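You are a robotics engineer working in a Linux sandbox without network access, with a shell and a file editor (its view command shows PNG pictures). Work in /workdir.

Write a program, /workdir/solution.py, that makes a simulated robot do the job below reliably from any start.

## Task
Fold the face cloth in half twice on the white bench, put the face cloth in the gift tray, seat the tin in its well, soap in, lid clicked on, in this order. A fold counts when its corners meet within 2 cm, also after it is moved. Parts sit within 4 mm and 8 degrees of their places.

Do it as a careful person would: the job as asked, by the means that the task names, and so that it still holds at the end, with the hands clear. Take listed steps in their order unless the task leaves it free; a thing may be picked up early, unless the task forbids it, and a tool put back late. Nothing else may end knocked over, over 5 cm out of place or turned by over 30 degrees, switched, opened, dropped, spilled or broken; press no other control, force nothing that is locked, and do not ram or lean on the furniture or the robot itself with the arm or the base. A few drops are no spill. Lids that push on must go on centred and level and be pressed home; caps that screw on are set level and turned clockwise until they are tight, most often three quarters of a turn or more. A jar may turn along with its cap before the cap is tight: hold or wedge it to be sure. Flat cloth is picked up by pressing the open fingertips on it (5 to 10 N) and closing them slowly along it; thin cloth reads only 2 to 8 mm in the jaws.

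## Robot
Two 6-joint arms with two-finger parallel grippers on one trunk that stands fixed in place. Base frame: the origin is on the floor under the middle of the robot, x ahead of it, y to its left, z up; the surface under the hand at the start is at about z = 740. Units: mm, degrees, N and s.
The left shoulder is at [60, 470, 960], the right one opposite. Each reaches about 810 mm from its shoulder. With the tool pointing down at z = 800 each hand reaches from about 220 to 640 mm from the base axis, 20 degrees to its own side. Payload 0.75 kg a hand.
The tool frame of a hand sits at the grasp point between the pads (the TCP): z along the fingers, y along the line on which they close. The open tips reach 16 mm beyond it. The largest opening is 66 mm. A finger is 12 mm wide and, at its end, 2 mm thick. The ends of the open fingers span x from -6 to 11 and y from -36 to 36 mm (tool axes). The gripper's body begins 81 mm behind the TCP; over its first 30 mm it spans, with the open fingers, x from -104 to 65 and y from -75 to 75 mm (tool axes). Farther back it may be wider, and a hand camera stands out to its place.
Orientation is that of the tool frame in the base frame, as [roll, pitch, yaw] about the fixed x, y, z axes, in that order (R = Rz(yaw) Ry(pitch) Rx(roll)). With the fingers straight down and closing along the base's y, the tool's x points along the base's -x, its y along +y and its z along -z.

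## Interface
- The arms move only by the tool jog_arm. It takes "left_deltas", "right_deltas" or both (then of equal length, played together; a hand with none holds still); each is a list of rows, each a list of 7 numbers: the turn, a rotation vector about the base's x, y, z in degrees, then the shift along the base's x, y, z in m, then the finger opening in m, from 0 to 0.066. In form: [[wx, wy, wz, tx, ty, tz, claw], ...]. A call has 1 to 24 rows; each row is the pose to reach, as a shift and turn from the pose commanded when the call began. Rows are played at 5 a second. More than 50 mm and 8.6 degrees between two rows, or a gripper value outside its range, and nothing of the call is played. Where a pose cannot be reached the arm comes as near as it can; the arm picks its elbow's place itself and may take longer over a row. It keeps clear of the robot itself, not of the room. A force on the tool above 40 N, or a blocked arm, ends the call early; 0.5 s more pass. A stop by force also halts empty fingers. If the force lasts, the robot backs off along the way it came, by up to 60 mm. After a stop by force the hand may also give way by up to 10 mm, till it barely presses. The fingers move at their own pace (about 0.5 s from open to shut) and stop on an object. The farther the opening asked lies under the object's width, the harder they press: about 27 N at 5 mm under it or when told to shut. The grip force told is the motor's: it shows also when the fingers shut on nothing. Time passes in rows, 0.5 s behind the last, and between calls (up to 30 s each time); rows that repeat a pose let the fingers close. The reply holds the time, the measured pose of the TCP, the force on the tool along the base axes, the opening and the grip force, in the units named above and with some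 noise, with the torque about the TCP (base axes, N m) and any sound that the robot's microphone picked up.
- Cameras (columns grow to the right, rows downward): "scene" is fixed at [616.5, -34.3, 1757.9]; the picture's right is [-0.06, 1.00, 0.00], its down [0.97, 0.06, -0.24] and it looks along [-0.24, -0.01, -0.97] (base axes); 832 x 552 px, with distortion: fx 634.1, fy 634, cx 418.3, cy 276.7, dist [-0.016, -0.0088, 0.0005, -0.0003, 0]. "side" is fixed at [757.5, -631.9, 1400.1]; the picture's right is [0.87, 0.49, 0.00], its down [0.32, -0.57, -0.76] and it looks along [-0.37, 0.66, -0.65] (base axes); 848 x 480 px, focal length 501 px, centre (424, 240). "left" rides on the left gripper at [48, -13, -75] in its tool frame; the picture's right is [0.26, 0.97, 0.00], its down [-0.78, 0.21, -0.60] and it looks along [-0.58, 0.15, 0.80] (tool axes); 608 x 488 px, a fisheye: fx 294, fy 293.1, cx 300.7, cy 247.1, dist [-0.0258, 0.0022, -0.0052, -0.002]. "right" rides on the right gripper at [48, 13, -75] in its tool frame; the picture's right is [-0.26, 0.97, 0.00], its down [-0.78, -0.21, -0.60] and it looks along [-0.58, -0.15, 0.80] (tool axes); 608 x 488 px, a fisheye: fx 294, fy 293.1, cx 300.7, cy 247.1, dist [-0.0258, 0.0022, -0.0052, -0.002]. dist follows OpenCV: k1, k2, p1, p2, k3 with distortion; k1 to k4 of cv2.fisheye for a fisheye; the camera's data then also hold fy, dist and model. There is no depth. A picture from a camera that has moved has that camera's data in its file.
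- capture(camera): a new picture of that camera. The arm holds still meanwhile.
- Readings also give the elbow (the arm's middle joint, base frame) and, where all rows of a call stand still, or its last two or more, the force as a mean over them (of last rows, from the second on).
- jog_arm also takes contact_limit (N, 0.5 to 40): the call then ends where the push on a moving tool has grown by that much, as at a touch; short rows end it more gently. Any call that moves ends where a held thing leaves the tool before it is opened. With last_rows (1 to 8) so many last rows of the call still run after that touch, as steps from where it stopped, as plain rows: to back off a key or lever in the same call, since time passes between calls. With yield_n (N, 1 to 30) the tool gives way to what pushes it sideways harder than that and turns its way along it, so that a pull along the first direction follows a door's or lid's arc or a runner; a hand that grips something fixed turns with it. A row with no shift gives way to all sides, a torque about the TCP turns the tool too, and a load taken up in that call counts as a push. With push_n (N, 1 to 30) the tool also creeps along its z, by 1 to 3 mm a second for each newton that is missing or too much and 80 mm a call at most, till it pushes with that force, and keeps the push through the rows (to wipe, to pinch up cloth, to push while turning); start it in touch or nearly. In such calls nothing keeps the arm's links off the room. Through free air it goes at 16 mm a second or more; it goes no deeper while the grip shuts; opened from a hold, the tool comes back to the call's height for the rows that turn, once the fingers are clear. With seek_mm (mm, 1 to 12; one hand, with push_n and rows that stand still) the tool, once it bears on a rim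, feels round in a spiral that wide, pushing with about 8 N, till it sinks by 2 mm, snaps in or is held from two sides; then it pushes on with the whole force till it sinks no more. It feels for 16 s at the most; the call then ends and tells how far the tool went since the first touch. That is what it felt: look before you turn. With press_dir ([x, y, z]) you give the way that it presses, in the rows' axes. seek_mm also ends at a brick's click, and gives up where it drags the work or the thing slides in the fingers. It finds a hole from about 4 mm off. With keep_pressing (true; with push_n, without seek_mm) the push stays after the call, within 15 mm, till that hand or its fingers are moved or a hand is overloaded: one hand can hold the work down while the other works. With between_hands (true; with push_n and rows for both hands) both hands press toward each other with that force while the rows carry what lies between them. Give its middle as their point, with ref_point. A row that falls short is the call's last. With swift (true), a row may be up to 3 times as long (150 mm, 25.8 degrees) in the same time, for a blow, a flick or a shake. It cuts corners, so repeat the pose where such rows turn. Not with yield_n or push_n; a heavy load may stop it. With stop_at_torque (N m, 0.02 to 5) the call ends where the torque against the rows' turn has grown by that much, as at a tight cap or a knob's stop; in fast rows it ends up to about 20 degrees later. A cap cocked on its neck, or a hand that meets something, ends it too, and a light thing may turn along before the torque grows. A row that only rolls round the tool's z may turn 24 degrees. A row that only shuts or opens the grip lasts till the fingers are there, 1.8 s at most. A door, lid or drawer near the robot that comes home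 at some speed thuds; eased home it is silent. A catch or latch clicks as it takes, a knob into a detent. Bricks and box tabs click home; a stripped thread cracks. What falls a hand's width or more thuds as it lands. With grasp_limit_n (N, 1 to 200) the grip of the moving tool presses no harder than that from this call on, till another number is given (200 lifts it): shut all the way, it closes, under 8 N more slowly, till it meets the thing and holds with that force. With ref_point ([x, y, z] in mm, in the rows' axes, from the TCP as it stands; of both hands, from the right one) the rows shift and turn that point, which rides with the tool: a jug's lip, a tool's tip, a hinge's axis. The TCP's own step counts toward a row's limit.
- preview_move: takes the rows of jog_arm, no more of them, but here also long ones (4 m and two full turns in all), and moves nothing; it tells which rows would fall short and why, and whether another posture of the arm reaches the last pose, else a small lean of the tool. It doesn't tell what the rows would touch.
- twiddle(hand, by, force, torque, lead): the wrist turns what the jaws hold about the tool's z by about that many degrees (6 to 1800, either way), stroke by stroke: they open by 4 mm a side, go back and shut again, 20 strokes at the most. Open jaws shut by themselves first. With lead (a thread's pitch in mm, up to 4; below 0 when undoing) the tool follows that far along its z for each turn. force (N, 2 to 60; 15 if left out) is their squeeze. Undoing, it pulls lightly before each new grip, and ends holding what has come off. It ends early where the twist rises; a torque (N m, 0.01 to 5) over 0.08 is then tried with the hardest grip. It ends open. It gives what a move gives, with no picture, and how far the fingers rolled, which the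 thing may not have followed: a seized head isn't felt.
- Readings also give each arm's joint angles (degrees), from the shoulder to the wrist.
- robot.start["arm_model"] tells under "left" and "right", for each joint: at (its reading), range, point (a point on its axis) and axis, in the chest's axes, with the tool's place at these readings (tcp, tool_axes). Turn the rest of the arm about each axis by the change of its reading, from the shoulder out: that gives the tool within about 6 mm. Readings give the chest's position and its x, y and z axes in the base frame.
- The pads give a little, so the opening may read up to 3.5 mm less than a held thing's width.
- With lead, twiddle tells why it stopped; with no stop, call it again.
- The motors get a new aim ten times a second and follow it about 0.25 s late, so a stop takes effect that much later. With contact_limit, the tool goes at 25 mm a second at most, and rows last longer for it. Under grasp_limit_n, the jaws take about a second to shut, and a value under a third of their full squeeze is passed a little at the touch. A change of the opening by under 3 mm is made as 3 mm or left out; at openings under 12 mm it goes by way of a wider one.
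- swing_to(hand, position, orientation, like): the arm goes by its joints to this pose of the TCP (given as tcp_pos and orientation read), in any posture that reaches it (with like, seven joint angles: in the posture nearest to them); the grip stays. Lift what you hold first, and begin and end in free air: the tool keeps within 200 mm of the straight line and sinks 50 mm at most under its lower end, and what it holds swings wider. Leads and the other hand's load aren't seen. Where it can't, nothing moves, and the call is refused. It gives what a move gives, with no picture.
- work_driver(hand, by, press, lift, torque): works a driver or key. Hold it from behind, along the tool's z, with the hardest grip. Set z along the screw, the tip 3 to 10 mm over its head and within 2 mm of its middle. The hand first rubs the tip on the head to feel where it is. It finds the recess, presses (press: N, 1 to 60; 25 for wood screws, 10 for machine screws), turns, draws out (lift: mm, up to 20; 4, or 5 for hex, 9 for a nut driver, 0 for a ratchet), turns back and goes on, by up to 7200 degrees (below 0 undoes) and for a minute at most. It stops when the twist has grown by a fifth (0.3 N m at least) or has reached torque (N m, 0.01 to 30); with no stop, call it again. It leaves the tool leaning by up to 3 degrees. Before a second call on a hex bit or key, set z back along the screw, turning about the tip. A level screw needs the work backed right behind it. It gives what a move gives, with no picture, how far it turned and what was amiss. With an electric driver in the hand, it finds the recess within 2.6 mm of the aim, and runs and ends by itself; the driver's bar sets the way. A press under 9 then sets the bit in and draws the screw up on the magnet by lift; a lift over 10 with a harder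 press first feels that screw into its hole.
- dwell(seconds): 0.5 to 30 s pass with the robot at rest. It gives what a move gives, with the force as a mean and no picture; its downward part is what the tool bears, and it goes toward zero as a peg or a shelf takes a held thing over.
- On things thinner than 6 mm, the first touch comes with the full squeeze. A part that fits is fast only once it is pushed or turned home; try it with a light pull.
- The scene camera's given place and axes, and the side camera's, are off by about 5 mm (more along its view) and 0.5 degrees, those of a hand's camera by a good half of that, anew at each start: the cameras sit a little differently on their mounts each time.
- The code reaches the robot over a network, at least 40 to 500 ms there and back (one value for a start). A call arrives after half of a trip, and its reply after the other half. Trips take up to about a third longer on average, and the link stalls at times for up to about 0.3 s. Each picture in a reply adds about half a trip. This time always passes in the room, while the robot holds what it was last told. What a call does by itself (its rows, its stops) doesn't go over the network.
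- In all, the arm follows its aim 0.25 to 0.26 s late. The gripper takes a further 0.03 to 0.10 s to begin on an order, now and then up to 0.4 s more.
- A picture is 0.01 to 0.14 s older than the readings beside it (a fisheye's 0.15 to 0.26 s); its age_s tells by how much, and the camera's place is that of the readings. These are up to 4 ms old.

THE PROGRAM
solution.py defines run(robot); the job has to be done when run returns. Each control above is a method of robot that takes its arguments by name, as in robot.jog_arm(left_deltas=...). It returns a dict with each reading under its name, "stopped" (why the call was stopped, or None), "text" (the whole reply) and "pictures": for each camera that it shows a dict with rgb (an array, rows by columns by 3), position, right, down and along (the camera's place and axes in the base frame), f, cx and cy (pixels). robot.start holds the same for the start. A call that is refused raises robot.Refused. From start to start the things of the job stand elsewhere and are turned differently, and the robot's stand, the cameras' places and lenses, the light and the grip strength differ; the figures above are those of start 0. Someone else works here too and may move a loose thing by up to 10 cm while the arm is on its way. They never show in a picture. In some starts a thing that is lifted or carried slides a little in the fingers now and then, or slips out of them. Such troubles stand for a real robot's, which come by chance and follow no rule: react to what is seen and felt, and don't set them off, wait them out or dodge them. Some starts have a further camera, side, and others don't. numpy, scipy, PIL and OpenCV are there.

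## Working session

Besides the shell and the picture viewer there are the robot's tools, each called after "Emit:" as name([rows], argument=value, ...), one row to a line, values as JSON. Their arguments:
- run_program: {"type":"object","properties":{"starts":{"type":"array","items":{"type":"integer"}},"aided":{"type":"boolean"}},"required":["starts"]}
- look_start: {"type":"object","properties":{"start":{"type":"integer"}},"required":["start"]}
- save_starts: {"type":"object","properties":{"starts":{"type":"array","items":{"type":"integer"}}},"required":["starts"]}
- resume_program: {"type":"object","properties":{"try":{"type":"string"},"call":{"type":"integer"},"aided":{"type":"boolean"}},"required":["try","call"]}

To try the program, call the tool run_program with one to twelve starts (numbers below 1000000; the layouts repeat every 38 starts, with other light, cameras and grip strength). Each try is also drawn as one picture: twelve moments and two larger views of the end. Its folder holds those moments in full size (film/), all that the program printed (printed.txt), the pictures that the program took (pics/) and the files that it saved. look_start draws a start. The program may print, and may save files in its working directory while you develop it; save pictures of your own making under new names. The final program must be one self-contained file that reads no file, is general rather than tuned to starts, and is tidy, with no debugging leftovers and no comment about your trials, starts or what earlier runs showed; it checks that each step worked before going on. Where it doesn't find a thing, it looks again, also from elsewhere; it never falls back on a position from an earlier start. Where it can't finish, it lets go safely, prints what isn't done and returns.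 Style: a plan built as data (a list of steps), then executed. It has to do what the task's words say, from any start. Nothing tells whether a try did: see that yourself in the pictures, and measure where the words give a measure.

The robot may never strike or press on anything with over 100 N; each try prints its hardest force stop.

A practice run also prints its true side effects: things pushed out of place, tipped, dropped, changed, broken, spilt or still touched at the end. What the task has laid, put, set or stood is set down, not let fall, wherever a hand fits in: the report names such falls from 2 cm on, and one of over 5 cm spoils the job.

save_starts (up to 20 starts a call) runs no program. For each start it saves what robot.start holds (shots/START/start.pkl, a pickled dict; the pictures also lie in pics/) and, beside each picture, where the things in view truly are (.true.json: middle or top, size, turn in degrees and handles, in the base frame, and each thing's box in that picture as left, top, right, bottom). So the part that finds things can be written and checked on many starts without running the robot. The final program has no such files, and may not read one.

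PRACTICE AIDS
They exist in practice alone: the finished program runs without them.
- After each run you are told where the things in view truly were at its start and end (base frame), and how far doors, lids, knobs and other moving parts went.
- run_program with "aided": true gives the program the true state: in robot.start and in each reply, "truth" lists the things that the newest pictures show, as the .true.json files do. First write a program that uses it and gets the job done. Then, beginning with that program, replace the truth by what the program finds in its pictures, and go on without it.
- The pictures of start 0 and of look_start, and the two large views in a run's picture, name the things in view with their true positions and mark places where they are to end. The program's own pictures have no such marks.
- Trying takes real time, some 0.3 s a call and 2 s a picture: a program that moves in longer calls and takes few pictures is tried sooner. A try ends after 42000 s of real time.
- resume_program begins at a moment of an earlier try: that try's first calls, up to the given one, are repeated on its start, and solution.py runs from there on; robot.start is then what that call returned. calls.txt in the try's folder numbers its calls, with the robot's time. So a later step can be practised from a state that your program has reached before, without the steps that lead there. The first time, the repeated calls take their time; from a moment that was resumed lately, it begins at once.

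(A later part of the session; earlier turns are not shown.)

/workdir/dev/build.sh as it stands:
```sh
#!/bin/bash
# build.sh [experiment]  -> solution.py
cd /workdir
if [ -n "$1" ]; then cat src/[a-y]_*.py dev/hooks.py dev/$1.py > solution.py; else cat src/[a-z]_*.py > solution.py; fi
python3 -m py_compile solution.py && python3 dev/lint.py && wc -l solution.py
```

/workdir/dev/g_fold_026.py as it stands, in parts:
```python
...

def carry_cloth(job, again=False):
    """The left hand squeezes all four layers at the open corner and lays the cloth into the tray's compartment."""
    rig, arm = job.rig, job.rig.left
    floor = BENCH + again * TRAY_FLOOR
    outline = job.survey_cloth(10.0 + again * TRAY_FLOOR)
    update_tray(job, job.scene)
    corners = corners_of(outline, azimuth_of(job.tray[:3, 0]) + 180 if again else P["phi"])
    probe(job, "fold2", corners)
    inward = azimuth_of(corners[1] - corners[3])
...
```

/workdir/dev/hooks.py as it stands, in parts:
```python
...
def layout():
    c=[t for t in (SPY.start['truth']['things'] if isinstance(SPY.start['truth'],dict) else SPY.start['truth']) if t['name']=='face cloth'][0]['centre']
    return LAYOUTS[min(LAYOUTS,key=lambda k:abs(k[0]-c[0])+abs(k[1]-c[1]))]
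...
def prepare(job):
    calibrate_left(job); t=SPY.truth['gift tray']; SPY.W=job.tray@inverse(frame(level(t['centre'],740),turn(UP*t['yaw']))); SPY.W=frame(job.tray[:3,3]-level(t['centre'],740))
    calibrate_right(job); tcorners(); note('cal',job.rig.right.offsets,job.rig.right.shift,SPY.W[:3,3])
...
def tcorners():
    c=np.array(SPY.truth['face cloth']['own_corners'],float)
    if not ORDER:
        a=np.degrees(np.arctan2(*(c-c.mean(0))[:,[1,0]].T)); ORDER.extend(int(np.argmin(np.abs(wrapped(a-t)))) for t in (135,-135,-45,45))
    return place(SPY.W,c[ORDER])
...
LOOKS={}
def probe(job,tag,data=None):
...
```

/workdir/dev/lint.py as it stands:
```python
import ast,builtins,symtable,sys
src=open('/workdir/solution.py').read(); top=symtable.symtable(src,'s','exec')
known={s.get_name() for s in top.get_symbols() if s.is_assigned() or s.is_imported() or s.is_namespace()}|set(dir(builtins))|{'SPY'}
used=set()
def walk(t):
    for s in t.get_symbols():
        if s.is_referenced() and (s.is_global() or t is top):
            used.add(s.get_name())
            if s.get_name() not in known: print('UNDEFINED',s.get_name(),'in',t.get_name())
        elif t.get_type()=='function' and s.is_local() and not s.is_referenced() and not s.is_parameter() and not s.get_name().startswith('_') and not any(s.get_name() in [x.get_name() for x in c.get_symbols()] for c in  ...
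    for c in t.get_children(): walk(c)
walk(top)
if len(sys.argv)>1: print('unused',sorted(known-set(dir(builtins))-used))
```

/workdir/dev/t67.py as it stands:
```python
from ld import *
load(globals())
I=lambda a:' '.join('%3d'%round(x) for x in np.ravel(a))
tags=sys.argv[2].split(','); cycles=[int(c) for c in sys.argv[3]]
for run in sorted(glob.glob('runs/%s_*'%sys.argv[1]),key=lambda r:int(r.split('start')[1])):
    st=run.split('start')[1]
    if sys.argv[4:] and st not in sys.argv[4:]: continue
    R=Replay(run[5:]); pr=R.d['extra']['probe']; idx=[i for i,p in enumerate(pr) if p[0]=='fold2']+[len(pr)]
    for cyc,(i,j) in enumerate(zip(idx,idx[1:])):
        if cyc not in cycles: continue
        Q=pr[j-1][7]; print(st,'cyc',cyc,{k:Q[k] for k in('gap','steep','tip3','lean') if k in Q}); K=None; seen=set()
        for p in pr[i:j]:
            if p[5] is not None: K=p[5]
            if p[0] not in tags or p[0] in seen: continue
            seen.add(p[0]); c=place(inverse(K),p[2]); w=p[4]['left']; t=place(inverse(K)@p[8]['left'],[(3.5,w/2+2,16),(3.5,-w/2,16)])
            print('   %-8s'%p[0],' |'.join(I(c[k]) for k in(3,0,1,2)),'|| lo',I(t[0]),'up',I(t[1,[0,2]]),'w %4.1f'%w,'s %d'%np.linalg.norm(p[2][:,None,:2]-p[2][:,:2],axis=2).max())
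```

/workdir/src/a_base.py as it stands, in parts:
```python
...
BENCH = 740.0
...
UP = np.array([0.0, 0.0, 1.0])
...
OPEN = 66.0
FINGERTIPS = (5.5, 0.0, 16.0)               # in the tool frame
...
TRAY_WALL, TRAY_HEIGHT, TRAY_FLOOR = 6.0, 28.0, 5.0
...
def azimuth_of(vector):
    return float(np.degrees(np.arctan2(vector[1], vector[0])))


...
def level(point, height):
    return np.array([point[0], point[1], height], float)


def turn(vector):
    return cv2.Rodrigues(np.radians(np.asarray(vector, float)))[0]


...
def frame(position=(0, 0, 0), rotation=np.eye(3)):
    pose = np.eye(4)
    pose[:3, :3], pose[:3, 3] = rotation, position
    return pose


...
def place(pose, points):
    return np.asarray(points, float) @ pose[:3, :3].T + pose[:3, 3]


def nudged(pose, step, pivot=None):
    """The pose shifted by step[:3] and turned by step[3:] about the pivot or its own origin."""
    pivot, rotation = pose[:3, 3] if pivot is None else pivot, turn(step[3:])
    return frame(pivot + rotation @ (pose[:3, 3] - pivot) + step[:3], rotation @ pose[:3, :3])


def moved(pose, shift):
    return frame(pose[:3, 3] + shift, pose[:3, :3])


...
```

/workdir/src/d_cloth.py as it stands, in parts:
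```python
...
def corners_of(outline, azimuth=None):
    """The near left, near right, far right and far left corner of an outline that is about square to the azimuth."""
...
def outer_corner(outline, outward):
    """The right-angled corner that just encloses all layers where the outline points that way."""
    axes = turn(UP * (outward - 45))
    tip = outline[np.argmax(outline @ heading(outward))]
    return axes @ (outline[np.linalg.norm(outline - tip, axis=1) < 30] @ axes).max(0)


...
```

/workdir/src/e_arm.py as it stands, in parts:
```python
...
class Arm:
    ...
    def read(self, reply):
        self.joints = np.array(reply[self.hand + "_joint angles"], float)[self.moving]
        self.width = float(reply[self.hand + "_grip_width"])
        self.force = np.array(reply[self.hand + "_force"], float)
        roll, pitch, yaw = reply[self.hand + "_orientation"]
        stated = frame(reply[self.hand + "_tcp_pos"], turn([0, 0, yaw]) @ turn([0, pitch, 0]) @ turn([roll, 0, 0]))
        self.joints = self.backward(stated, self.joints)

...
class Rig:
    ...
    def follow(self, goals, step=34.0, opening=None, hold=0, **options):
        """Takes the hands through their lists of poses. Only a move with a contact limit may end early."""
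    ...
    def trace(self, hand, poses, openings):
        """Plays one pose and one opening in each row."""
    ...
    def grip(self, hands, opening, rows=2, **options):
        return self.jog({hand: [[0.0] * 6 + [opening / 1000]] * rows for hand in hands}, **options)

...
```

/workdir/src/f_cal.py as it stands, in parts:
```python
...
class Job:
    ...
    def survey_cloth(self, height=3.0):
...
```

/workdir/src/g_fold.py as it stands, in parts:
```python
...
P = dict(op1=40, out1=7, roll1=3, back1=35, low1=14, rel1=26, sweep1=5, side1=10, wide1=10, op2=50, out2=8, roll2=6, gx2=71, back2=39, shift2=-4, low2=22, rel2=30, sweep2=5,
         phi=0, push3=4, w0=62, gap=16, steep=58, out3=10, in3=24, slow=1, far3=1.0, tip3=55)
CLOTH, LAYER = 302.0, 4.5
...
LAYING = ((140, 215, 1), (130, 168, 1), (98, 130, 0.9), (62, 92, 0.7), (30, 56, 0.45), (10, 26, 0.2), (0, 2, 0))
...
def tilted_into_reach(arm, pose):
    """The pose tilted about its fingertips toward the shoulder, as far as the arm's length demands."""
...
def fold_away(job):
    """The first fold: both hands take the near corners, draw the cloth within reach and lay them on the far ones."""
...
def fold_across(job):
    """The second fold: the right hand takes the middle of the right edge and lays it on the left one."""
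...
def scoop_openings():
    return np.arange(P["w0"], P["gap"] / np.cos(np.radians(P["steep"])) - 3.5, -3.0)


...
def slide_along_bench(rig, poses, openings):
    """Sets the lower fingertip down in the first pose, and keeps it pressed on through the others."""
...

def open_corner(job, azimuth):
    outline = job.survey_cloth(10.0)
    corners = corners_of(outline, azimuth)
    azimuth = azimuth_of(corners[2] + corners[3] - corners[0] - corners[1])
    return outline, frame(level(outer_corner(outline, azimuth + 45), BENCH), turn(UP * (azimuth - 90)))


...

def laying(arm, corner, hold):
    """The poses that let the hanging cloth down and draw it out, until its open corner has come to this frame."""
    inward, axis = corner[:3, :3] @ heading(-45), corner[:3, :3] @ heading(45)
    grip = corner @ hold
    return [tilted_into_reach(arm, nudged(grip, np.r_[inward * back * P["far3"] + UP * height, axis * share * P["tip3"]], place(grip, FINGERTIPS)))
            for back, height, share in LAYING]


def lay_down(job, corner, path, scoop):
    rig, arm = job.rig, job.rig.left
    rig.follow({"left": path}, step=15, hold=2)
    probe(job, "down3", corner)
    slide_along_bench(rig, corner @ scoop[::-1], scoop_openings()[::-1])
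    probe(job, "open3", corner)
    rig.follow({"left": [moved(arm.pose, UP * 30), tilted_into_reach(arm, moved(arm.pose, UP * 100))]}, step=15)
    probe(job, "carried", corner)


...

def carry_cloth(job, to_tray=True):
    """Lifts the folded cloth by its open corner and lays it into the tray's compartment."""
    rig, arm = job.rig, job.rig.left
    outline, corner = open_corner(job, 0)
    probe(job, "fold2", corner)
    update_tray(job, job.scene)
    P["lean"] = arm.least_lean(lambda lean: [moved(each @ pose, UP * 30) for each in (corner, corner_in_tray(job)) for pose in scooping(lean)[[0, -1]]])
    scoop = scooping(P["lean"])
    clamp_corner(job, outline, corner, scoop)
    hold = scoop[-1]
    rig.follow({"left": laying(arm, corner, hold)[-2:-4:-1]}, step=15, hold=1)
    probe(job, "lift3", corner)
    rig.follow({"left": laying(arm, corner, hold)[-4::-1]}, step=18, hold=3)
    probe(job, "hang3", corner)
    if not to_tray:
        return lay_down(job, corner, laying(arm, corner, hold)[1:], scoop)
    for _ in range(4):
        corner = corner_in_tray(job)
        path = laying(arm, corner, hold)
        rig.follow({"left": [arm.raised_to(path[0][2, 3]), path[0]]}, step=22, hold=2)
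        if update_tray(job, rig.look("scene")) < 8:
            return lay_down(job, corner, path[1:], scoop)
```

```bash
cd /workdir; python3 dev/t67.py 029 fold2,touch3,under3,pinch3,hang3,down3,open3,carried 0 79 81 85 88 89 97 102 107
```

```text
79 cyc 0 {'gap': 19, 'steep': 58, 'tip3': 55, 'lean': 13}
   fold2      9   2   3 |  1   0   9 | -1  -5  14 |  6  -8  26 || lo -493 -73 219 up -441 218 w 50.0 s 12
   touch3     9   2   3 |  1   0   9 | -1  -5  14 |  7  -7  26 || lo  -6 -21   2 up  54  23 w 62.0 s 12
   under3    15  -2   3 | 16  -1  10 | 13  -8  14 | 11 -12  46 || lo  15 -23   2 up  46  20 w 33.5 s 12
   pinch3    24  -2   3 | 22  -4  15 | 20 -11  23 | 16 -14  52 || lo  26 -24   8 up  37  15 w 11.3 s 13
   hang3    131 -99 222 |133 -111 230 |133 -122 234 |140 -143 251 || lo 134 -120 210 up 146 211 w 10.3 s 45
   down3     20  -5  13 | 19  -5  25 | 16  -9  36 | 11 -12  65 || lo  22 -24  21 up  33  27 w 10.0 s 12
   open3     18  -9   9 | 11  -8  37 | 16 -12  41 | 27 -13  56 || lo -12 -27   2 up  49  21 w 61.9 s 16
   carried    0  -7   6 | -6  -6  16 | -7 -14  22 | -6 -16  37 || lo -17 -29  91 up  45 108 w 62.3 s 10
81 cyc 0 {'gap': 16, 'steep': 58, 'tip3': 10, 'lean': 11}
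   fold2     11   8   3 | -1   5   8 |  4   1  14 |  5   1  23 || lo -469 -146 221 up -417 220 w 50.2 s 12
   touch3    11   7   3 | -1   4   8 |  4   1  15 |  6   1  25 || lo  -7 -21   3 up  55  20 w 62.0 s 12
   under3    21   1   2 | 17   0   6 |  8  -7  37 | 25  -6  55 || lo  23 -23   3 up  48  18 w 27.7 s 17
   pinch3    34   2   6 | 29   2   9 | 14 -11  44 | 19  -7  51 || lo  31 -23   7 up  43  15 w 12.2 s 23
   hang3    128 -76 228 |124 -77 232 |113 -94 267 |119 -90 273 || lo 125 -102 227 up 138 232 w 11.6 s 23
   down3     37  -2  15 | 31  -2  18 | 15 -16  53 | 20 -11  60 || lo  33 -27  16 up  45  24 w 11.6 s 26
   open3     29  -8   3 | 11   1  16 | 12  -7  30 | 20  -6  45 || lo -10 -28   3 up  52  19 w 62.0 s 20
   carried   24  -8   3 |  9   1   3 |  3  -8  16 |  2  -6  28 || lo -13 -29  90 up  49 104 w 61.7 s 22
85 cyc 0 {'gap': 13, 'steep': 58, 'tip3': 10, 'lean': 0}
   fold2     10   3   3 |  7   2   8 | -1  -1  14 | 11   3  22 || lo -468 -78 218 up -416 218 w 50.0 s 12
   touch3    11   3   3 |  8   2   9 |  1   0  16 | 17   4  26 || lo  -9 -21   3 up  53  16 w 62.0 s 16
   under3    24  -4   2 | 26   1  15 | 23  -1  21 | 35   2  43 || lo  32 -21   3 up  53  16 w 22.4 s 13
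   pinch3    40  -2   8 | 32   1  21 | 30  -2  29 | 33   3  46 || lo  40 -22  11 up  52  19 w 12.0 s 10
   hang3    125 -80 223 |119 -80 238 |119 -83 246 |124 -81 263 || lo 125 -100 225 up 138 230 w 11.6 s 6
   down3     38  -8   8 | 32  -5  22 | 29  -7  31 | 32  -2  48 || lo  38 -27  13 up  50  20 w 11.6 s 9
   open3     26  -5   3 | 14   5  28 |  9   2  32 | 29   8  46 || lo -11 -21   7 up  51  20 w 62.0 s 19
   carried   15   0   3 |  7   2  11 |  0  -3   9 |  7   5  31 || lo -12 -22 100 up  51 112 w 62.0 s 15
88 cyc 0 {'gap': 19, 'steep': 58, 'tip3': 10, 'lean': 4}
   fold2      4   3   3 | -1   1   9 | -1  -3  15 |  9  -2  23 || lo -475 -74 218 up -423 218 w 50.1 s 10
   touch3     4   3   3 | -1   1  10 | -1  -3  15 | 10  -2  25 || lo -13 -23   2 up  49  21 w 62.7 s 11
   under3    19   3   3 | 16   3   9 | 14  -2  16 | 27   0  43 || lo  20 -20   2 up  51  21 w 33.9 s 13
   pinch3    32   5   9 | 27   4  17 | 24  -2  25 | 26   0  45 || lo  32 -20  12 up  44  19 w 11.5 s 10
   hang3    120 -77 227 |115 -79 235 |113 -86 244 |117 -87 262 || lo 119 -103 227 up 131 232 w 10.9 s 10
   down3     31  -3  16 | 26  -4  24 | 22  -9  33 | 23  -8  52 || lo  30 -27  19 up  41  26 w 10.9 s 10
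   open3      8   4   3 |  2   5   8 | -1   0  13 | 11   3  24 || lo -17 -24   5 up  44  24 w 61.9 s 12
   carried    7   3   3 |  1   4   8 | -2  -1  13 |  9   2  23 || lo -17 -23 100 up  45 117 w 61.9 s 11
89 cyc 0 {'gap': 16, 'steep': 67, 'tip3': 10, 'lean': 0}
   fold2      5   7   3 | -1   5   8 | -1   5  14 |  6   6  22 || lo -463 -101 216 up -411 216 w 49.9 s 8
   touch3     5   7   3 |  0   5   9 |  0   5  16 | 10   5  29 || lo -10 -22   2 up  52  18 w 62.0 s 10
   under3    15   4   4 | 13   5   9 |  9   3  19 | 21   5  45 || lo  15 -21   2 up  50  18 w 37.1 s 12
   pinch3    28   4   9 | 23   3  19 | 20   2  30 | 27   2  53 || lo  28 -22  10 up  42  16 w 12.9 s 8
   hang3    120 -74 229 |116 -76 238 |114 -79 249 |123 -82 271 || lo 119 -99 226 up 132 230 w 12.1 s 9
   down3     30  -3  10 | 25  -3  19 | 22  -4  30 | 28  -4  54 || lo  30 -28  12 up  43  18 w 12.5 s 8
   open3     31   0   5 | 13   6  33 | 19   4  41 | 36   5  53 || lo -12 -23   2 up  50  18 w 62.4 s 22
   carried   15   2   3 |  2   7  15 |  1   5  23 |  5   7  38 || lo -15 -25  92 up  47 107 w 62.0 s 14
97 cyc 0 {'gap': 13, 'steep': 58, 'tip3': 55, 'lean': 12}
   fold2     12   5   3 | -2   1   6 |  5   7  14 |  5   2  24 || lo -463 -102 218 up -411 217 w 49.8 s 14
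   touch3    14   8   3 |  1   4   6 |  9   9  14 | 10   5  25 || lo  -6 -20   2 up  56  16 w 61.7 s 13
   under3    28   2   2 | 24  -1   3 | 16   4  36 | 31   1  55 || lo  32 -22   3 up  52  15 w 21.8 s 15
   pinch3    37   5   6 | 34   2   6 | 19   4  44 | 26   1  53 || lo  37 -22   8 up  49  15 w 12.0 s 18
   hang3    137 -97 221 |134 -104 226 |140 -127 254 |153 -133 257 || lo 137 -120 210 up 150 209 w 10.6 s 39
   down3     30  -3  12 | 26  -5  17 | 15  -2  55 | 23  -3  66 || lo  33 -26  20 up  44  27 w 10.4 s 15
   open3     33  -5   7 |  8   2  27 | 17   2  41 | 22   1  50 || lo -14 -25   5 up  50  18 w 62.7 s 25
   carried   12  -2   3 |  2   3   5 |  0   2  18 | -1  -3  30 || lo -17 -28  94 up  46 105 w 62.4 s 13
102 cyc 0 {'gap': 19, 'steep': 58, 'tip3': 55, 'lean': 0}
   fold2     19   9   3 | 13   8   8 |  0   5  12 | 11   5  24 || lo -461 -81 218 up -409 218 w 50.2 s 19
   touch3    20  10   3 | 13   9   9 |  1   6  12 | 13   8  26 || lo  -9 -20   1 up  52  20 w 62.0 s 19
   under3    16   3   3 | 13   4  12 |  9  -1  13 | 15   2  40 || lo  14 -23   1 up  45  19 w 34.5 s 8
   pinch3    23  -6   6 | 27   3  17 | 25  -2  22 | 22   0  48 || lo  29 -24  10 up  39  17 w 10.1 s 9
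   hang3    132 -98 240 |139 -99 250 |139 -107 253 |148 -122 269 || lo 137 -117 226 up 148 226 w  9.0 s 29
   down3     21  -6  19 | 24   1  28 | 21  -3  36 | 18  -1  59 || lo  27 -26  23 up  36  28 w  8.8 s 7
   open3    -13  -5  13 |-15  -1  19 |-19 -14  48 | -2 -12  63 || lo -11 -26   7 up  50  25 w 61.6 s 17
   carried  -52  11   3 |-38  14  13 |-38 -18  21 |-24 -13  41 || lo -16 -29  92 up  45 109 w 62.0 s 36
107 cyc 0 {'gap': 16, 'steep': 67, 'tip3': 55, 'lean': 0}
   fold2     11   4   3 | -1   1   9 |  4  -3  15 |  7  -5  22 || lo -464 -78 212 up -412 212 w 50.0 s 12
   touch3    11   4   3 | -1   2  10 |  4  -3  15 |  9  -5  27 || lo -11 -22   2 up  51  18 w 62.3 s 12
   under3    13   0   3 |  8   0   9 | 10  -6  34 | 19  -6  40 || lo  14 -22   2 up  50  17 w 37.4 s 12
   pinch3    28  -1   3 | 24   1  12 | 17  -6  45 | 25  -5  47 || lo  28 -23   8 up  41  13 w 11.9 s 12
   hang3    129 -102 223 |129 -108 230 |133 -138 248 |141 -137 247 || lo 130 -120 210 up 143 210 w 11.2 s 36
   down3     24  -4  15 | 21  -2  27 | 11 -11  59 | 21  -7  62 || lo  25 -25  23 up  37  28 w 10.8 s 13
   open3      5  -1  17 | -3   1  23 |  2 -12  36 | 10  -9  43 || lo -17 -27   3 up  46  18 w 62.6 s 16
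   carried   -3  -2  11 |-13  -2  14 |-11 -18  27 | -8 -17  36 || lo -18 -29  95 up  45 109 w 61.9 s 17
```

```bash
cd /workdir; cp src/g_fold.py dev/g_fold_029.py
python3 - <<'E'
import re
s=open('src/g_fold.py').read()
s=s.replace("phi=0, push3=4, w0=62, gap=16, steep=58, out3=10, in3=24, slow=1, far3=1.0, tip3=55)","phi=0, push3=4, w0=62, gap=19, steep=58, out3=10, in3=24, slow=1, far3=.85, tip3=10, rise3=15, fast3=0)")
s=s.replace('''def open_corner(job, azimuth):
    outline = job.survey_cloth(10.0)
    corners = corners_of(outline, azimuth)
    azimuth = azimuth_of(corners[2] + corners[3] - corners[0] - corners[1])
    return outline, frame(level(outer_corner(outline, azimuth + 45), BENCH), turn(UP * (azimuth - 90)))
''','''def open_corner(job, azimuth, floor=0.0):
    outline = job.survey_cloth(10.0 + floor)
    corners = corners_of(outline, azimuth)
    azimuth = azimuth_of(corners[2] + corners[3] - corners[0] - corners[1])
    return outline, frame(level(outer_corner(outline, azimuth + 45), BENCH + floor), turn(UP * (azimuth - 90)))
''')
s=s.replace('''def laying(arm, corner, hold):''','''def laying(arm, corner, hold, lowest=2):''')
s=s.replace('''    grip = corner @ hold
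    return [tilted_into_reach(arm, nudged(grip, np.r_[inward * back * P["far3"] + UP * height, axis * share * P["tip3"]], place(grip, FINGERTIPS)))
            for back, height, share in LAYING]''','''    grip = corner @ hold
    stations = [each for each in LAYING if each[1] > lowest + 10] + [(0, lowest, 0)]
    return [tilted_into_reach(arm, nudged(grip, np.r_[inward * back * P["far3"] + UP * height, axis * share * P["tip3"]], place(grip, FINGERTIPS)))
            for back, height, share in stations]''')
s=s.replace('''    slide_along_bench(rig, corner @ scoop[::-1], scoop_openings()[::-1])
    probe(job, "open3", corner)
    rig.follow({"left": [moved(arm.pose, UP * 30), tilted_into_reach(arm, moved(arm.pose, UP * 100))]}, step=15)''','''    if P["rise3"] < 3:
        slide_along_bench(rig, corner @ scoop[::-1], scoop_openings()[::-1])
    elif P["fast3"]:
        rig.grip(["left"], OPEN, 3)
    else:
        rig.trace("left", [moved(corner @ pose, UP * P["rise3"]) for pose in scoop[::-1]], scoop_openings()[::-1])
    probe(job, "open3", corner)
    rig.follow({"left": [moved(arm.pose, UP * 30 - corner[:3, 0] * 15), tilted_into_reach(arm, moved(arm.pose, UP * 100))]}, step=15)''')
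s=s.replace('''def carry_cloth(job, to_tray=True):''','''def carry_cloth(job, again=False):''')
s=s.replace('''    outline, corner = open_corner(job, 0)
''','''    outline, corner = open_corner(job, azimuth_of(job.tray[:3, 1]), TRAY_FLOOR) if again else open_corner(job, 0)
''')
s=s.replace('''    if not to_tray:
        return lay_down(job, corner, laying(arm, corner, hold)[1:], scoop)
''','')
s=s.replace("path = laying(arm, corner, hold)\n","path = laying(arm, corner, hold, P[\"rise3\"])\n")
open('src/g_fold.py','w').write(s)
E
cat > dev/x15.py <<'E'
LOOKS.update(pinch3=['left'],hang3=['left'],down3=['left'],open3=['left'],carried=['left'])
STARTS=[0,2,3,4,5,9,12,13,16,21,26,31]
VARIANTS=[dict(rise3=2,fast3=0),dict(rise3=14,fast3=0),dict(rise3=28,fast3=0),dict(rise3=24,fast3=1)]
def experiment(job):
    i=STARTS.index(layout())
    prepare(job); fold_away(job); fold_across(job)
    for cycle in range(3):
        P.update(VARIANTS[(i+cycle*(1+i//4))%4])
        carry_cloth(job,cycle>0)
        c=tcorners()
        if np.linalg.norm(c[:,None,:2]-c[:,:2],axis=2).max()>40: break
    job.survey_cloth()
E
cat dev/m11.py; dev/build.sh x15
```

```text
import sys,json,traceback; sys.path.insert(0,'/workdir/dev'); from mock import *
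import os; os.chdir('/tmp')
G={}; exec(open('/workdir/solution.py').read(),G); globals().update({k:v for k,v in G.items() if k[0]!='_'})
G['probe']=G['note']=lambda *a,**k:None; G['P'].update(eval('dict(%s)'%os.environ.get('PP','')))
def rect(c,w,h,az=0):
    P=[c+heading(az)*a*w/2+heading(az+90)*b*h/2 for a,b in((-1,1),(-1,-1),(1,-1),(1,1),(-1,1))]
    return np.vstack([np.linspace(p,q,int(np.linalg.norm(q-p)),endpoint=False) for p,q in zip(P,P[1:])])
for n in map(int,sys.argv[1:]) if sys.argv[1:] else range(38):
    m=Mock(G,n); job=Job(m)
    try:
        job.park(); job.scene=job.rig.look('scene'); job.tray=find_tray(job.scene,[15,15,8,.5,.5,5]).pose; job.tray=frame(level(job.tray[:3,3],740),turn(UP*azimuth_of(job.tray[:3,0])))
        T=json.load(open('/workdir/shots/%d/pics/000_scene.true.json'%n))['things']
        pts=np.vstack([np.array(t['centre'])-[0,28,0] for t in T if 'centre' in t and t['name'] in('soap tin','soap tin lid','round soap')]+[np.array(t['centre'])-[0,135,0] for t in T if 'centre' in t and t['name']=='tin board']+[place(job.tray,(151,-111,0))])
        G['clutter']=lambda v:np.repeat(pts,5,0)
        C=np.array([t for t in T if t['name']=='face cloth'][0]['own_corners'],float); o0=rect(C.mean(0),303,303,(azimuth_of(C[1]-C[0])+45)%90-45)
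        s=folding_site(job.scene,o0); far,ll=s[:2,3]
        ph=G['P']['phi']; o1=rect(place(s,(-76,-151,3)),152,302,ph); o2=rect(place(s,(-66,-88,3)),152,152,ph); o3=rect(place(job.tray,(COMPARTMENT_X,0,10)),152,152,azimuth_of(job.tray[:3,0])+90)
        G['cloth_end']=lambda *a:0; G['still_lies']=lambda *a:True; ch=None
        for f,o,o_ in((fold_away,o0,o1),(fold_across,o1,o1),(carry_cloth,o2,o2))+(((lambda j:carry_cloth(j,True),o3,o3),) if 'again' in carry_cloth.__code__.co_varnames else ()):
            G['cloth_outline']=lambda v,h=3:o_; job.survey_cloth=lambda h=3,o=o:(job.park(),o)[1]; G['P'].pop('chosen',None); f(job); ch=[G['P'].get('lean')]
        print('%d:%d,%d'%(n,far,ll),ch if ch and any(ch) else '',m.worst[:1] or '',end=' ')
    except Exception: print('\n',n,[l.strip()[17:60] for l in traceback.format_exc().split("\n") if "line" in l][1:4],traceback.format_exc().split('\n')[-2])
1672 solution.py
```

```bash
cd /workdir; PP="rise3=28" python3 dev/m11.py 0 2 3 4 5 9 12 13 16 21 26 31; echo; PP="rise3=2" python3 dev/m11.py 0 2 21; echo; PP="rise3=24,fast3=1" python3 dev/m11.py 0 5
```

```text
0:425,22   2:425,50   3:425,22 [12]  4:426,50   5:474,50 [9]  9:425,50   12:425,50 [1]  13:425,50   16:426,22 [8]  21:425,50 [7]  26:425,50   31:425,50   
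0:425,22   2:425,50   21:425,50 [7]  
0:425,22   5:474,50 [9]  
```

Emit:
run_program(starts=[76,78,79,80,81,85,88,89,92,97,102,107], aided=true)

```text
start 76: the program ran to its end; ended at 235 s after 122 calls; force stops 0; side effects: none; picture: runs/030_start76/film.png
truly, at the start (base frame, mm): face cloth middle [528.0, -172.0, 743.0], its own corners [[333.0, -66.0, 743.0], [420.0, -355.0, 743.0], [713.0, -274.0, 743.0], [626.0, 15.0, 743.0]], 100% lying open; white bench top [680.0, 190.0, 740.0], turned -90.0 degrees; gift tray top [572.0, 248.0, 745.0], turned -95.0 degrees; gift tray middle [569.0, 210.0, 754.0], turned -95.0 degrees; soap tin middle [330.0, 313.0, 760.0], turned -129.0 degrees; round soap middle [366.0, 205.0, 758.0], turned 90.0 degrees; soap tin lid middle [318.0, 130.0, 752.0], turned -172.0 degrees; tin board middle [366.0, 205.0, 743.0], turned -90.0 degrees; folded yellow t-shirt middle [503.0, 556.0, 775.0], turned -89.0 degrees; folded yellow t-shirt middle [520.0, 561.0, 755.0], turned -91.0 degrees; shirt board middle [510.0, 560.0, 743.0], turned -90.0 degrees
truly, at the end (base frame, mm): face cloth middle [561.0, 265.0, 766.0], its own corners [[655.0, 297.0, 749.0], [645.0, 306.0, 757.0], [654.0, 293.0, 771.0], [633.0, 287.0, 756.0]], 24% lying open; white bench top [680.0, 190.0, 740.0], turned -90.0 degrees; gift tray top [573.0, 250.0, 745.0], turned -95.0 degrees; gift tray middle [569.0, 213.0, 754.0], turned -95.0 degrees; soap tin middle [330.0, 313.0, 760.0], turned -129.0 degrees; round soap middle [366.0, 205.0, 758.0], turned 90.0 degrees; soap tin lid middle [318.0, 130.0, 752.0], turned -172.0 degrees; folded yellow t-shirt middle [503.0, 556.0, 775.0], turned -89.0 degrees; folded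 yellow t-shirt middle [520.0, 561.0, 755.0], turned -91.0 degrees; shirt board middle [510.0, 560.0, 743.0], turned -90.0 degrees; tin board middle [366.0, 205.0, 743.0], turned -90.0 degrees
f14 c20 f20 c21 f21 c24

start 78: the program ran to its end; ended at 230 s after 127 calls; force stops 0; side effects: none; picture: runs/030_start78/film.png
truly, at the start (base frame, mm): face cloth middle [535.0, -55.0, 743.0], its own corners [[354.0, 73.0, 743.0], [406.0, -224.0, 743.0], [706.0, -178.0, 743.0], [654.0, 119.0, 743.0]], 100% lying open; white bench top [680.0, 290.0, 740.0], turned -90.0 degrees; gift tray top [560.0, 337.0, 745.0], turned -95.0 degrees; gift tray middle [557.0, 300.0, 754.0], turned -95.0 degrees; soap tin middle [366.0, 395.0, 760.0], turned 90.0 degrees; round soap middle [366.0, 305.0, 758.0], turned 90.0 degrees; soap tin lid middle [340.0, 192.0, 752.0], turned 126.0 degrees; tin board middle [366.0, 305.0, 743.0], turned -90.0 degrees; folded yellow t-shirt middle [504.0, 656.0, 775.0], turned -89.0 degrees; folded yellow t-shirt middle [521.0, 661.0, 755.0], turned -91.0 degrees; shirt board middle [510.0, 660.0, 743.0], turned -90.0 degrees
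truly, at the end (base frame, mm): face cloth middle [545.0, 341.0, 761.0], its own corners [[634.0, 399.0, 755.0], [619.0, 398.0, 760.0], [628.0, 380.0, 765.0], [620.0, 415.0, 748.0]], 27% lying open; white bench top [680.0, 290.0, 740.0], turned -90.0 degrees; gift tray top [560.0, 337.0, 745.0], turned -95.0 degrees; gift tray middle [557.0, 300.0, 754.0], turned -95.0 degrees; soap tin middle [366.0, 395.0, 760.0], turned 90.0 degrees; round soap middle [366.0, 305.0, 758.0], turned 90.0 degrees; soap tin lid middle [340.0, 192.0, 752.0], turned 126.0 degrees; tin board middle [366.0, 305.0, 743.0], turned -90.0 degrees; folded yellow t-shirt middle [504.0, 656.0, 775.0], turned -89.0 degrees; folded yellow t-shirt middle [521.0, 661.0, 755.0], turned -91.0 degrees; shirt board middle [510.0, 660.0, 743.0], turned -90.0 degrees
f9 c18 f18 c19 f19 c35

start 79: the program ran to its end; ended at 266 s after 128 calls; force stops 0; side effects: none; picture: runs/030_start79/film.png
truly, at the start (base frame, mm): face cloth middle [547.0, -192.0, 743.0], its own corners [[358.0, -77.0, 743.0], [430.0, -370.0, 743.0], [726.0, -303.0, 743.0], [654.0, -10.0, 743.0]], 100% lying open; white bench top [680.0, 190.0, 740.0], turned -90.0 degrees; gift tray top [585.0, 233.0, 745.0], turned -105.0 degrees; gift tray middle [576.0, 197.0, 754.0], turned -105.0 degrees; soap tin middle [311.0, 336.0, 758.0], turned 29.0 degrees; round soap middle [366.0, 205.0, 758.0], turned 90.0 degrees; soap tin lid middle [332.0, 109.0, 752.0], turned -157.0 degrees; tin board middle [366.0, 205.0, 743.0], turned -90.0 degrees; folded yellow t-shirt middle [504.0, 556.0, 775.0], turned -89.0 degrees
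truly, at the end (base frame, mm): face cloth middle [580.0, 245.0, 763.0], its own corners [[666.0, 280.0, 753.0], [668.0, 280.0, 759.0], [669.0, 262.0, 763.0], [655.0, 286.0, 748.0]], 24% lying open; white bench top [680.0, 190.0, 740.0], turned -90.0 degrees; gift tray top [585.0, 235.0, 745.0], turned -104.0 degrees; gift tray middle [576.0, 199.0, 754.0], turned -104.0 degrees; soap tin middle [311.0, 336.0, 758.0], turned 29.0 degrees; round soap middle [366.0, 205.0, 758.0], turned 90.0 degrees; soap tin lid middle [332.0, 109.0, 752.0], turned -157.0 degrees; folded yellow t-shirt middle [504.0, 556.0, 775.0], turned -89.0 degrees; folded yellow t-shirt middle [521.0, 561.0, 755.0], turned -91.0 degrees; shirt board middle [510.0, 560.0, 743.0], turned -90.0 degrees; tin board middle [366.0, 205.0, 743.0], turned -90.0 degrees
f15 c13 f13 c16 f16 c27

start 80: the program ran to its end; ended at 219 s after 128 calls; force stops 0; side effects: none; picture: runs/030_start80/film.png
truly, at the start (base frame, mm): face cloth middle [502.0, -126.0, 743.0], its own corners [[343.0, 29.0, 743.0], [348.0, -273.0, 743.0], [652.0, -274.0, 743.0], [647.0, 28.0, 743.0]], 100% lying open; white bench top [680.0, 290.0, 740.0], turned -90.0 degrees; gift tray top [564.0, 348.0, 745.0], turned -90.0 degrees; gift tray middle [564.0, 311.0, 754.0], turned -90.0 degrees; soap tin middle [352.0, 421.0, 760.0], turned 68.0 degrees; round soap middle [366.0, 305.0, 758.0], turned 90.0 degrees; soap tin lid middle [331.0, 190.0, 752.0], turned 15.0 degrees; tin board middle [366.0, 305.0, 743.0], turned -90.0 degrees; folded yellow t-shirt middle [503.0, 656.0, 775.0], turned -89.0 degrees; folded yellow t-shirt middle [520.0, 661.0, 755.0], turned -91.0 degrees; shirt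 board middle [510.0, 660.0, 743.0], turned -90.0 degrees
truly, at the end (base frame, mm): face cloth middle [568.0, 350.0, 760.0], its own corners [[643.0, 415.0, 748.0], [628.0, 419.0, 755.0], [637.0, 407.0, 777.0], [640.0, 405.0, 748.0]], 27% lying open; white bench top [680.0, 290.0, 740.0], turned -90.0 degrees; gift tray top [565.0, 350.0, 745.0], turned -90.0 degrees; gift tray middle [565.0, 312.0, 754.0], turned -90.0 degrees; soap tin middle [352.0, 421.0, 760.0], turned 68.0 degrees; round soap middle [366.0, 305.0, 758.0], turned 90.0 degrees; soap tin lid middle [331.0, 190.0, 752.0], turned 15.0 degrees; tin board middle [366.0, 305.0, 743.0], turned -90.0 degrees; folded yellow t-shirt middle [503.0, 656.0, 775.0], turned -89.0 degrees; folded yellow t-shirt middle [520.0, 661.0, 755.0], turned -91.0 degrees; shirt board middle [510.0, 660.0, 743.0], turned -90.0 degrees
f16 c17 f17 c17 f17 c18

start 81: the program ran to its end; ended at 242 s after 131 calls; force stops 0; side effects: none; picture: runs/030_start81/film.png
truly, at the start (base frame, mm): face cloth middle [569.0, -114.0, 743.0], its own corners [[411.0, 41.0, 743.0], [414.0, -261.0, 743.0], [718.0, -263.0, 743.0], [714.0, 39.0, 743.0]], 100% lying open; white bench top [730.0, 290.0, 740.0], turned -90.0 degrees; gift tray top [622.0, 327.0, 745.0], turned -88.0 degrees; gift tray middle [623.0, 290.0, 754.0], turned -88.0 degrees; soap tin middle [409.0, 383.0, 760.0], turned 87.0 degrees; round soap middle [404.0, 293.0, 758.0], turned 87.0 degrees; soap tin lid middle [399.0, 203.0, 752.0], turned 87.0 degrees; tin board middle [404.0, 293.0, 743.0], turned -93.0 degrees; folded yellow t-shirt middle [553.0, 656.0, 775.0], turned -89.0 degrees; folded yellow t-shirt middle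 [570.0, 661.0, 755.0], turned -91.0 degrees; shirt board middle [560.0, 660.0, 743.0], turned -90.0 degrees
truly, at the end (base frame, mm): face cloth middle [614.0, 334.0, 763.0], its own corners [[682.0, 402.0, 759.0], [685.0, 399.0, 764.0], [694.0, 381.0, 766.0], [662.0, 385.0, 748.0]], 24% lying open; white bench top [730.0, 290.0, 740.0], turned -90.0 degrees; gift tray top [622.0, 330.0, 745.0], turned -88.0 degrees; gift tray middle [623.0, 293.0, 754.0], turned -88.0 degrees; soap tin middle [409.0, 383.0, 760.0], turned 87.0 degrees; round soap middle [404.0, 293.0, 758.0], turned 87.0 degrees; soap tin lid middle [399.0, 203.0, 752.0], turned 87.0 degrees; tin board middle [404.0, 293.0, 743.0], turned -93.0 degrees; folded yellow t-shirt middle [553.0, 656.0, 775.0], turned -89.0 degrees; folded yellow t-shirt middle [570.0, 661.0, 755.0], turned -91.0 degrees; shirt board middle [560.0, 660.0, 743.0], turned -90.0 degrees
f10 c26 f26 c24 f24 c32

start 85: the program ran to its end; ended at 260 s after 126 calls; force stops 0; side effects: none; picture: runs/030_start85/film.png
truly, at the start (base frame, mm): face cloth middle [456.0, -69.0, 743.0], its own corners [[299.0, 87.0, 743.0], [300.0, -215.0, 743.0], [604.0, -219.0, 743.0], [602.0, 83.0, 743.0]], 100% lying open; white bench top [630.0, 290.0, 740.0], turned -90.0 degrees; gift tray top [520.0, 356.0, 745.0], turned -91.0 degrees; gift tray middle [519.0, 318.0, 754.0], turned -91.0 degrees; soap tin middle [289.0, 445.0, 759.0], turned -29.0 degrees; round soap middle [316.0, 305.0, 758.0], turned 90.0 degrees; soap tin lid middle [274.0, 185.0, 751.0], turned -123.0 degrees; tin board middle [316.0, 305.0, 743.0], turned -90.0 degrees; folded yellow t-shirt middle [453.0, 656.0,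 775.0], turned -89.0 degrees; folded yellow t-shirt middle [470.0, 661.0, 755.0], turned -91.0 degrees; shirt board middle [460.0, 660.0, 743.0], turned -90.0 degrees
truly, at the end (base frame, mm): face cloth middle [512.0, 357.0, 762.0], its own corners [[594.0, 413.0, 751.0], [586.0, 415.0, 759.0], [595.0, 400.0, 764.0], [580.0, 423.0, 748.0]], 25% lying open; white bench top [630.0, 290.0, 740.0], turned -90.0 degrees; gift tray top [521.0, 356.0, 745.0], turned -91.0 degrees; gift tray middle [520.0, 319.0, 754.0], turned -91.0 degrees; soap tin middle [289.0, 445.0, 759.0], turned -29.0 degrees; round soap middle [316.0, 305.0, 758.0], turned 90.0 degrees; soap tin lid middle [274.0, 185.0, 751.0], turned -123.0 degrees; folded yellow t-shirt middle [453.0, 656.0, 775.0], turned -89.0 degrees; tin board middle [316.0, 305.0, 743.0], turned -90.0 degrees; folded yellow t-shirt middle [470.0, 661.0, 755.0], turned -91.0 degrees; shirt board middle [460.0, 660.0, 743.0], turned -90.0 degrees
f9 c17 f17 c34 f34 c27

start 88: the program ran to its end; ended at 250 s after 123 calls; force stops 0; side effects: none; picture: runs/030_start88/film.png
truly, at the start (base frame, mm): face cloth middle [496.0, -126.0, 743.0], its own corners [[314.0, 1.0, 743.0], [368.0, -296.0, 743.0], [668.0, -248.0, 743.0], [614.0, 49.0, 743.0]], 100% lying open; white bench top [680.0, 240.0, 740.0], turned -90.0 degrees; gift tray top [584.0, 297.0, 745.0], turned -96.0 degrees; gift tray middle [580.0, 259.0, 754.0], turned -96.0 degrees; soap tin middle [366.0, 345.0, 760.0], turned 90.0 degrees; round soap middle [366.0, 255.0, 758.0], turned 90.0 degrees; soap tin lid middle [332.0, 175.0, 752.0], turned -69.0 degrees; tin board middle [366.0, 255.0, 743.0], turned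 -90.0 degrees; folded yellow t-shirt middle [503.0, 606.0, 775.0], turned -89.0 degrees; folded yellow t-shirt middle [520.0, 611.0, 755.0], turned -91.0 degrees; shirt board middle [510.0, 610.0, 743.0], turned -90.0 degrees
truly, at the end (base frame, mm): face cloth middle [578.0, 299.0, 761.0], its own corners [[640.0, 382.0, 752.0], [646.0, 357.0, 762.0], [656.0, 340.0, 767.0], [640.0, 368.0, 748.0]], 26% lying open; white bench top [680.0, 240.0, 740.0], turned -90.0 degrees; gift tray top [584.0, 298.0, 745.0], turned -96.0 degrees; gift tray middle [580.0, 260.0, 754.0], turned -96.0 degrees; soap tin middle [366.0, 345.0, 760.0], turned 90.0 degrees; round soap middle [366.0, 255.0, 758.0], turned 90.0 degrees; soap tin lid middle [332.0, 175.0, 752.0], turned -69.0 degrees; folded yellow t-shirt middle [503.0, 606.0, 775.0], turned -89.0 degrees; folded yellow t-shirt middle [520.0, 611.0, 755.0], turned -91.0 degrees; shirt board middle [510.0, 610.0, 743.0], turned -90.0 degrees; tin board middle [366.0, 255.0, 743.0], turned -90.0 degrees
f15 c28 f28 c25 f25 c44

start 89: the program ran to its end; ended at 222 s after 123 calls; force stops 0; side effects: none; picture: runs/030_start89/film.png
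truly, at the start (base frame, mm): face cloth middle [450.0, -85.0, 743.0], its own corners [[250.0, 11.0, 743.0], [351.0, -274.0, 743.0], [639.0, -177.0, 743.0], [538.0, 107.0, 743.0]], 100% lying open; white bench top [630.0, 290.0, 740.0], turned -90.0 degrees; gift tray top [539.0, 345.0, 745.0], turned -96.0 degrees; gift tray middle [534.0, 308.0, 754.0], turned -96.0 degrees; soap tin middle [283.0, 389.0, 760.0], turned 67.0 degrees; round soap middle [313.0, 312.0, 758.0], turned 89.0 degrees; soap tin lid middle [292.0, 196.0, 752.0], turned 141.0 degrees; tin board middle [313.0, 312.0, 743.0], turned -91.0 degrees; folded yellow t-shirt middle [454.0, 656.0, 775.0], turned -89.0 degrees; folded yellow t-shirt middle [471.0, 661.0, 755.0], turned -91.0 degrees; shirt board middle [460.0, 660.0, 743.0], turned -90.0 degrees
truly, at the end (base frame, mm): face cloth middle [538.0, 345.0, 764.0], its own corners [[611.0, 406.0, 758.0], [611.0, 400.0, 768.0], [621.0, 380.0, 775.0], [599.0, 410.0, 751.0]], 25% lying open; white bench top [630.0, 290.0, 740.0], turned -90.0 degrees; gift tray top [539.0, 345.0, 745.0], turned -96.0 degrees; gift tray middle [534.0, 308.0, 754.0], turned -96.0 degrees; soap tin middle [283.0, 389.0, 760.0], turned 67.0 degrees; round soap middle [313.0, 312.0, 758.0], turned 89.0 degrees; soap tin lid middle [292.0, 196.0, 752.0], turned 141.0 degrees; folded yellow t-shirt middle [454.0, 656.0, 775.0], turned -89.0 degrees; tin board middle [313.0, 312.0, 743.0], turned -91.0 degrees; folded yellow t-shirt middle [471.0, 661.0, 755.0], turned -91.0 degrees; shirt board middle [460.0, 660.0, 743.0], turned -90.0 degrees
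f11 c18 f18 c25 f25 c37

start 92: the program ran to its end; ended at 214 s after 138 calls; force stops 0; side effects: none; picture: runs/030_start92/film.png
truly, at the start (base frame, mm): face cloth middle [510.0, -221.0, 743.0], its own corners [[323.0, -102.0, 743.0], [389.0, -397.0, 743.0], [687.0, -335.0, 743.0], [620.0, -41.0, 743.0]], 100% lying open; white bench top [680.0, 190.0, 740.0], turned -90.0 degrees; gift tray top [579.0, 231.0, 745.0], turned -102.0 degrees; gift tray middle [572.0, 195.0, 754.0], turned -102.0 degrees; soap tin middle [366.0, 295.0, 760.0], turned 90.0 degrees; round soap middle [366.0, 205.0, 758.0], turned 90.0 degrees; soap tin lid middle [317.0, 132.0, 751.0], turned 95.0 degrees; tin board middle [366.0, 205.0, 743.0], turned -90.0 degrees; folded yellow t-shirt middle [504.0, 556.0, 775.0], turned -89.0 degrees; folded yellow t-shirt middle [521.0, 561.0, 755.0], turned -91.0 degrees; shirt board middle [510.0, 560.0, 743.0], turned -90.0 degrees
truly, at the end (base frame, mm): face cloth middle [585.0, 236.0, 763.0], its own corners [[680.0, 253.0, 748.0], [671.0, 274.0, 748.0], [675.0, 267.0, 767.0], [667.0, 240.0, 748.0]], 24% lying open; white bench top [680.0, 190.0, 740.0], turned -90.0 degrees; gift tray top [579.0, 232.0, 745.0], turned -102.0 degrees; gift tray middle [572.0, 195.0, 754.0], turned -102.0 degrees; soap tin middle [366.0, 295.0, 760.0], turned 90.0 degrees; round soap middle [366.0, 205.0, 758.0], turned 90.0 degrees; soap tin lid middle [317.0, 132.0, 751.0], turned 95.0 degrees; folded yellow t-shirt middle [504.0, 556.0, 775.0], turned -89.0 degrees; folded yellow t-shirt middle [521.0, 561.0, 755.0], turned -91.0 degrees; shirt board middle [510.0, 560.0, 743.0], turned -90.0 degrees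; tin board middle [366.0, 205.0, 743.0], turned -90.0 degrees
f14 c24 f24 c29 f29 c34

start 97: the program ran to its end; ended at 210 s after 126 calls; force stops 0; side effects: none; picture: runs/030_start97/film.png
truly, at the start (base frame, mm): face cloth middle [504.0, -21.0, 743.0], its own corners [[371.0, 157.0, 743.0], [328.0, -142.0, 743.0], [628.0, -191.0, 743.0], [671.0, 108.0, 743.0]], 100% lying open; white bench top [680.0, 340.0, 740.0], turned -90.0 degrees; gift tray top [582.0, 378.0, 745.0], turned -105.0 degrees; gift tray middle [573.0, 342.0, 754.0], turned -105.0 degrees; soap tin middle [313.0, 426.0, 759.0], turned -143.0 degrees; round soap middle [361.0, 349.0, 758.0], turned 91.0 degrees; soap tin lid middle [307.0, 266.0, 751.0], turned -110.0 degrees; tin board middle [361.0, 349.0, 743.0], turned -89.0 degrees; folded yellow t-shirt middle [504.0, 706.0, 775.0], turned -89.0 degrees
truly, at the end (base frame, mm): face cloth middle [579.0, 393.0, 766.0], its own corners [[664.0, 419.0, 755.0], [670.0, 414.0, 763.0], [679.0, 399.0, 768.0], [652.0, 416.0, 748.0]], 24% lying open; white bench top [680.0, 340.0, 740.0], turned -90.0 degrees; gift tray top [583.0, 380.0, 745.0], turned -105.0 degrees; gift tray middle [574.0, 343.0, 754.0], turned -105.0 degrees; soap tin middle [313.0, 426.0, 759.0], turned -143.0 degrees; round soap middle [361.0, 349.0, 758.0], turned 91.0 degrees; soap tin lid middle [307.0, 266.0, 751.0], turned -110.0 degrees; tin board middle [361.0, 349.0, 743.0], turned -89.0 degrees; folded yellow t-shirt middle [504.0, 706.0, 775.0], turned -89.0 degrees; folded yellow t-shirt middle [521.0, 711.0, 755.0], turned -91.0 degrees; shirt board middle [510.0, 710.0, 743.0], turned -90.0 degrees
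f16 c13 f13 c21 f21 c31

start 102: the program ran to its end; ended at 209 s after 124 calls; force stops 0; side effects: none; picture: runs/030_start102/film.png
truly, at the start (base frame, mm): face cloth middle [521.0, -64.0, 743.0], its own corners [[360.0, 88.0, 743.0], [369.0, -214.0, 743.0], [673.0, -210.0, 743.0], [663.0, 92.0, 743.0]], 100% lying open; white bench top [680.0, 290.0, 740.0], turned -90.0 degrees; gift tray top [568.0, 325.0, 745.0], turned -91.0 degrees; gift tray middle [567.0, 288.0, 754.0], turned -91.0 degrees; soap tin middle [337.0, 445.0, 760.0], turned -170.0 degrees; round soap middle [355.0, 335.0, 758.0], turned 90.0 degrees; soap tin lid middle [335.0, 206.0, 752.0], turned -51.0 degrees; tin board middle [355.0, 335.0, 743.0], turned -90.0 degrees; folded yellow t-shirt middle [504.0, 656.0, 775.0], turned -89.0 degrees; folded yellow t-shirt middle [521.0, 661.0, 755.0], turned -91.0 degrees; shirt board middle [510.0, 660.0, 743.0], turned -90.0 degrees
truly, at the end (base frame, mm): face cloth middle [566.0, 333.0, 764.0], its own corners [[639.0, 395.0, 751.0], [639.0, 390.0, 760.0], [649.0, 374.0, 767.0], [635.0, 390.0, 748.0]], 24% lying open; white bench top [680.0, 290.0, 740.0], turned -90.0 degrees; gift tray top [568.0, 326.0, 745.0], turned -91.0 degrees; gift tray middle [567.0, 288.0, 754.0], turned -91.0 degrees; soap tin middle [337.0, 445.0, 760.0], turned -170.0 degrees; round soap middle [355.0, 335.0, 758.0], turned 90.0 degrees; soap tin lid middle [335.0, 206.0, 752.0], turned -51.0 degrees; tin board middle [355.0, 335.0, 743.0], turned -90.0 degrees; folded yellow t-shirt middle [504.0, 656.0, 775.0], turned -89.0 degrees; folded yellow t-shirt middle [521.0, 661.0, 755.0], turned -91.0 degrees;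 shirt board middle [510.0, 660.0, 743.0], turned -90.0 degrees
f10 c21 f21 c19 f19 c23

start 107: the program ran to its end; ended at 216 s after 127 calls; force stops 0; side effects: none; picture: runs/030_start107/film.png
truly, at the start (base frame, mm): face cloth middle [434.0, -138.0, 743.0], its own corners [[293.0, 33.0, 743.0], [265.0, -268.0, 743.0], [566.0, -302.0, 743.0], [594.0, -1.0, 743.0]], 100% lying open; white bench top [630.0, 240.0, 740.0], turned -90.0 degrees; gift tray top [518.0, 281.0, 745.0], turned -93.0 degrees; gift tray middle [516.0, 243.0, 754.0], turned -93.0 degrees; soap tin middle [284.0, 339.0, 760.0], turned 95.0 degrees; round soap middle [307.0, 265.0, 758.0], turned 86.0 degrees; soap tin lid middle [301.0, 175.0, 752.0], turned 86.0 degrees; tin board middle [307.0, 265.0, 743.0], turned -94.0 degrees; folded yellow t-shirt middle [453.0, 606.0, 775.0], turned -89.0 degrees; folded yellow t-shirt middle [470.0, 611.0, 755.0], turned -91.0 degrees; shirt board middle [460.0, 610.0, 743.0], turned -90.0 degrees
truly, at the end (base frame, mm): face cloth middle [519.0, 274.0, 760.0], its own corners [[583.0, 352.0, 750.0], [589.0, 335.0, 759.0], [598.0, 320.0, 766.0], [580.0, 341.0, 748.0]], 27% lying open; white bench top [630.0, 240.0, 740.0], turned -90.0 degrees; gift tray top [518.0, 281.0, 745.0], turned -93.0 degrees; gift tray middle [516.0, 243.0, 754.0], turned -93.0 degrees; soap tin middle [284.0, 339.0, 760.0], turned 95.0 degrees; round soap middle [307.0, 265.0, 758.0], turned 86.0 degrees; soap tin lid middle [301.0, 175.0, 752.0], turned 86.0 degrees; folded yellow t-shirt middle [453.0, 606.0, 775.0], turned -89.0 degrees; folded yellow t-shirt middle [470.0, 611.0, 755.0], turned -91.0 degrees; shirt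 board middle [460.0, 610.0, 743.0], turned -90.0 degrees; tin board middle [307.0, 265.0, 743.0], turned -94.0 degrees
f11 c17 f17 c26 f26 c35
```

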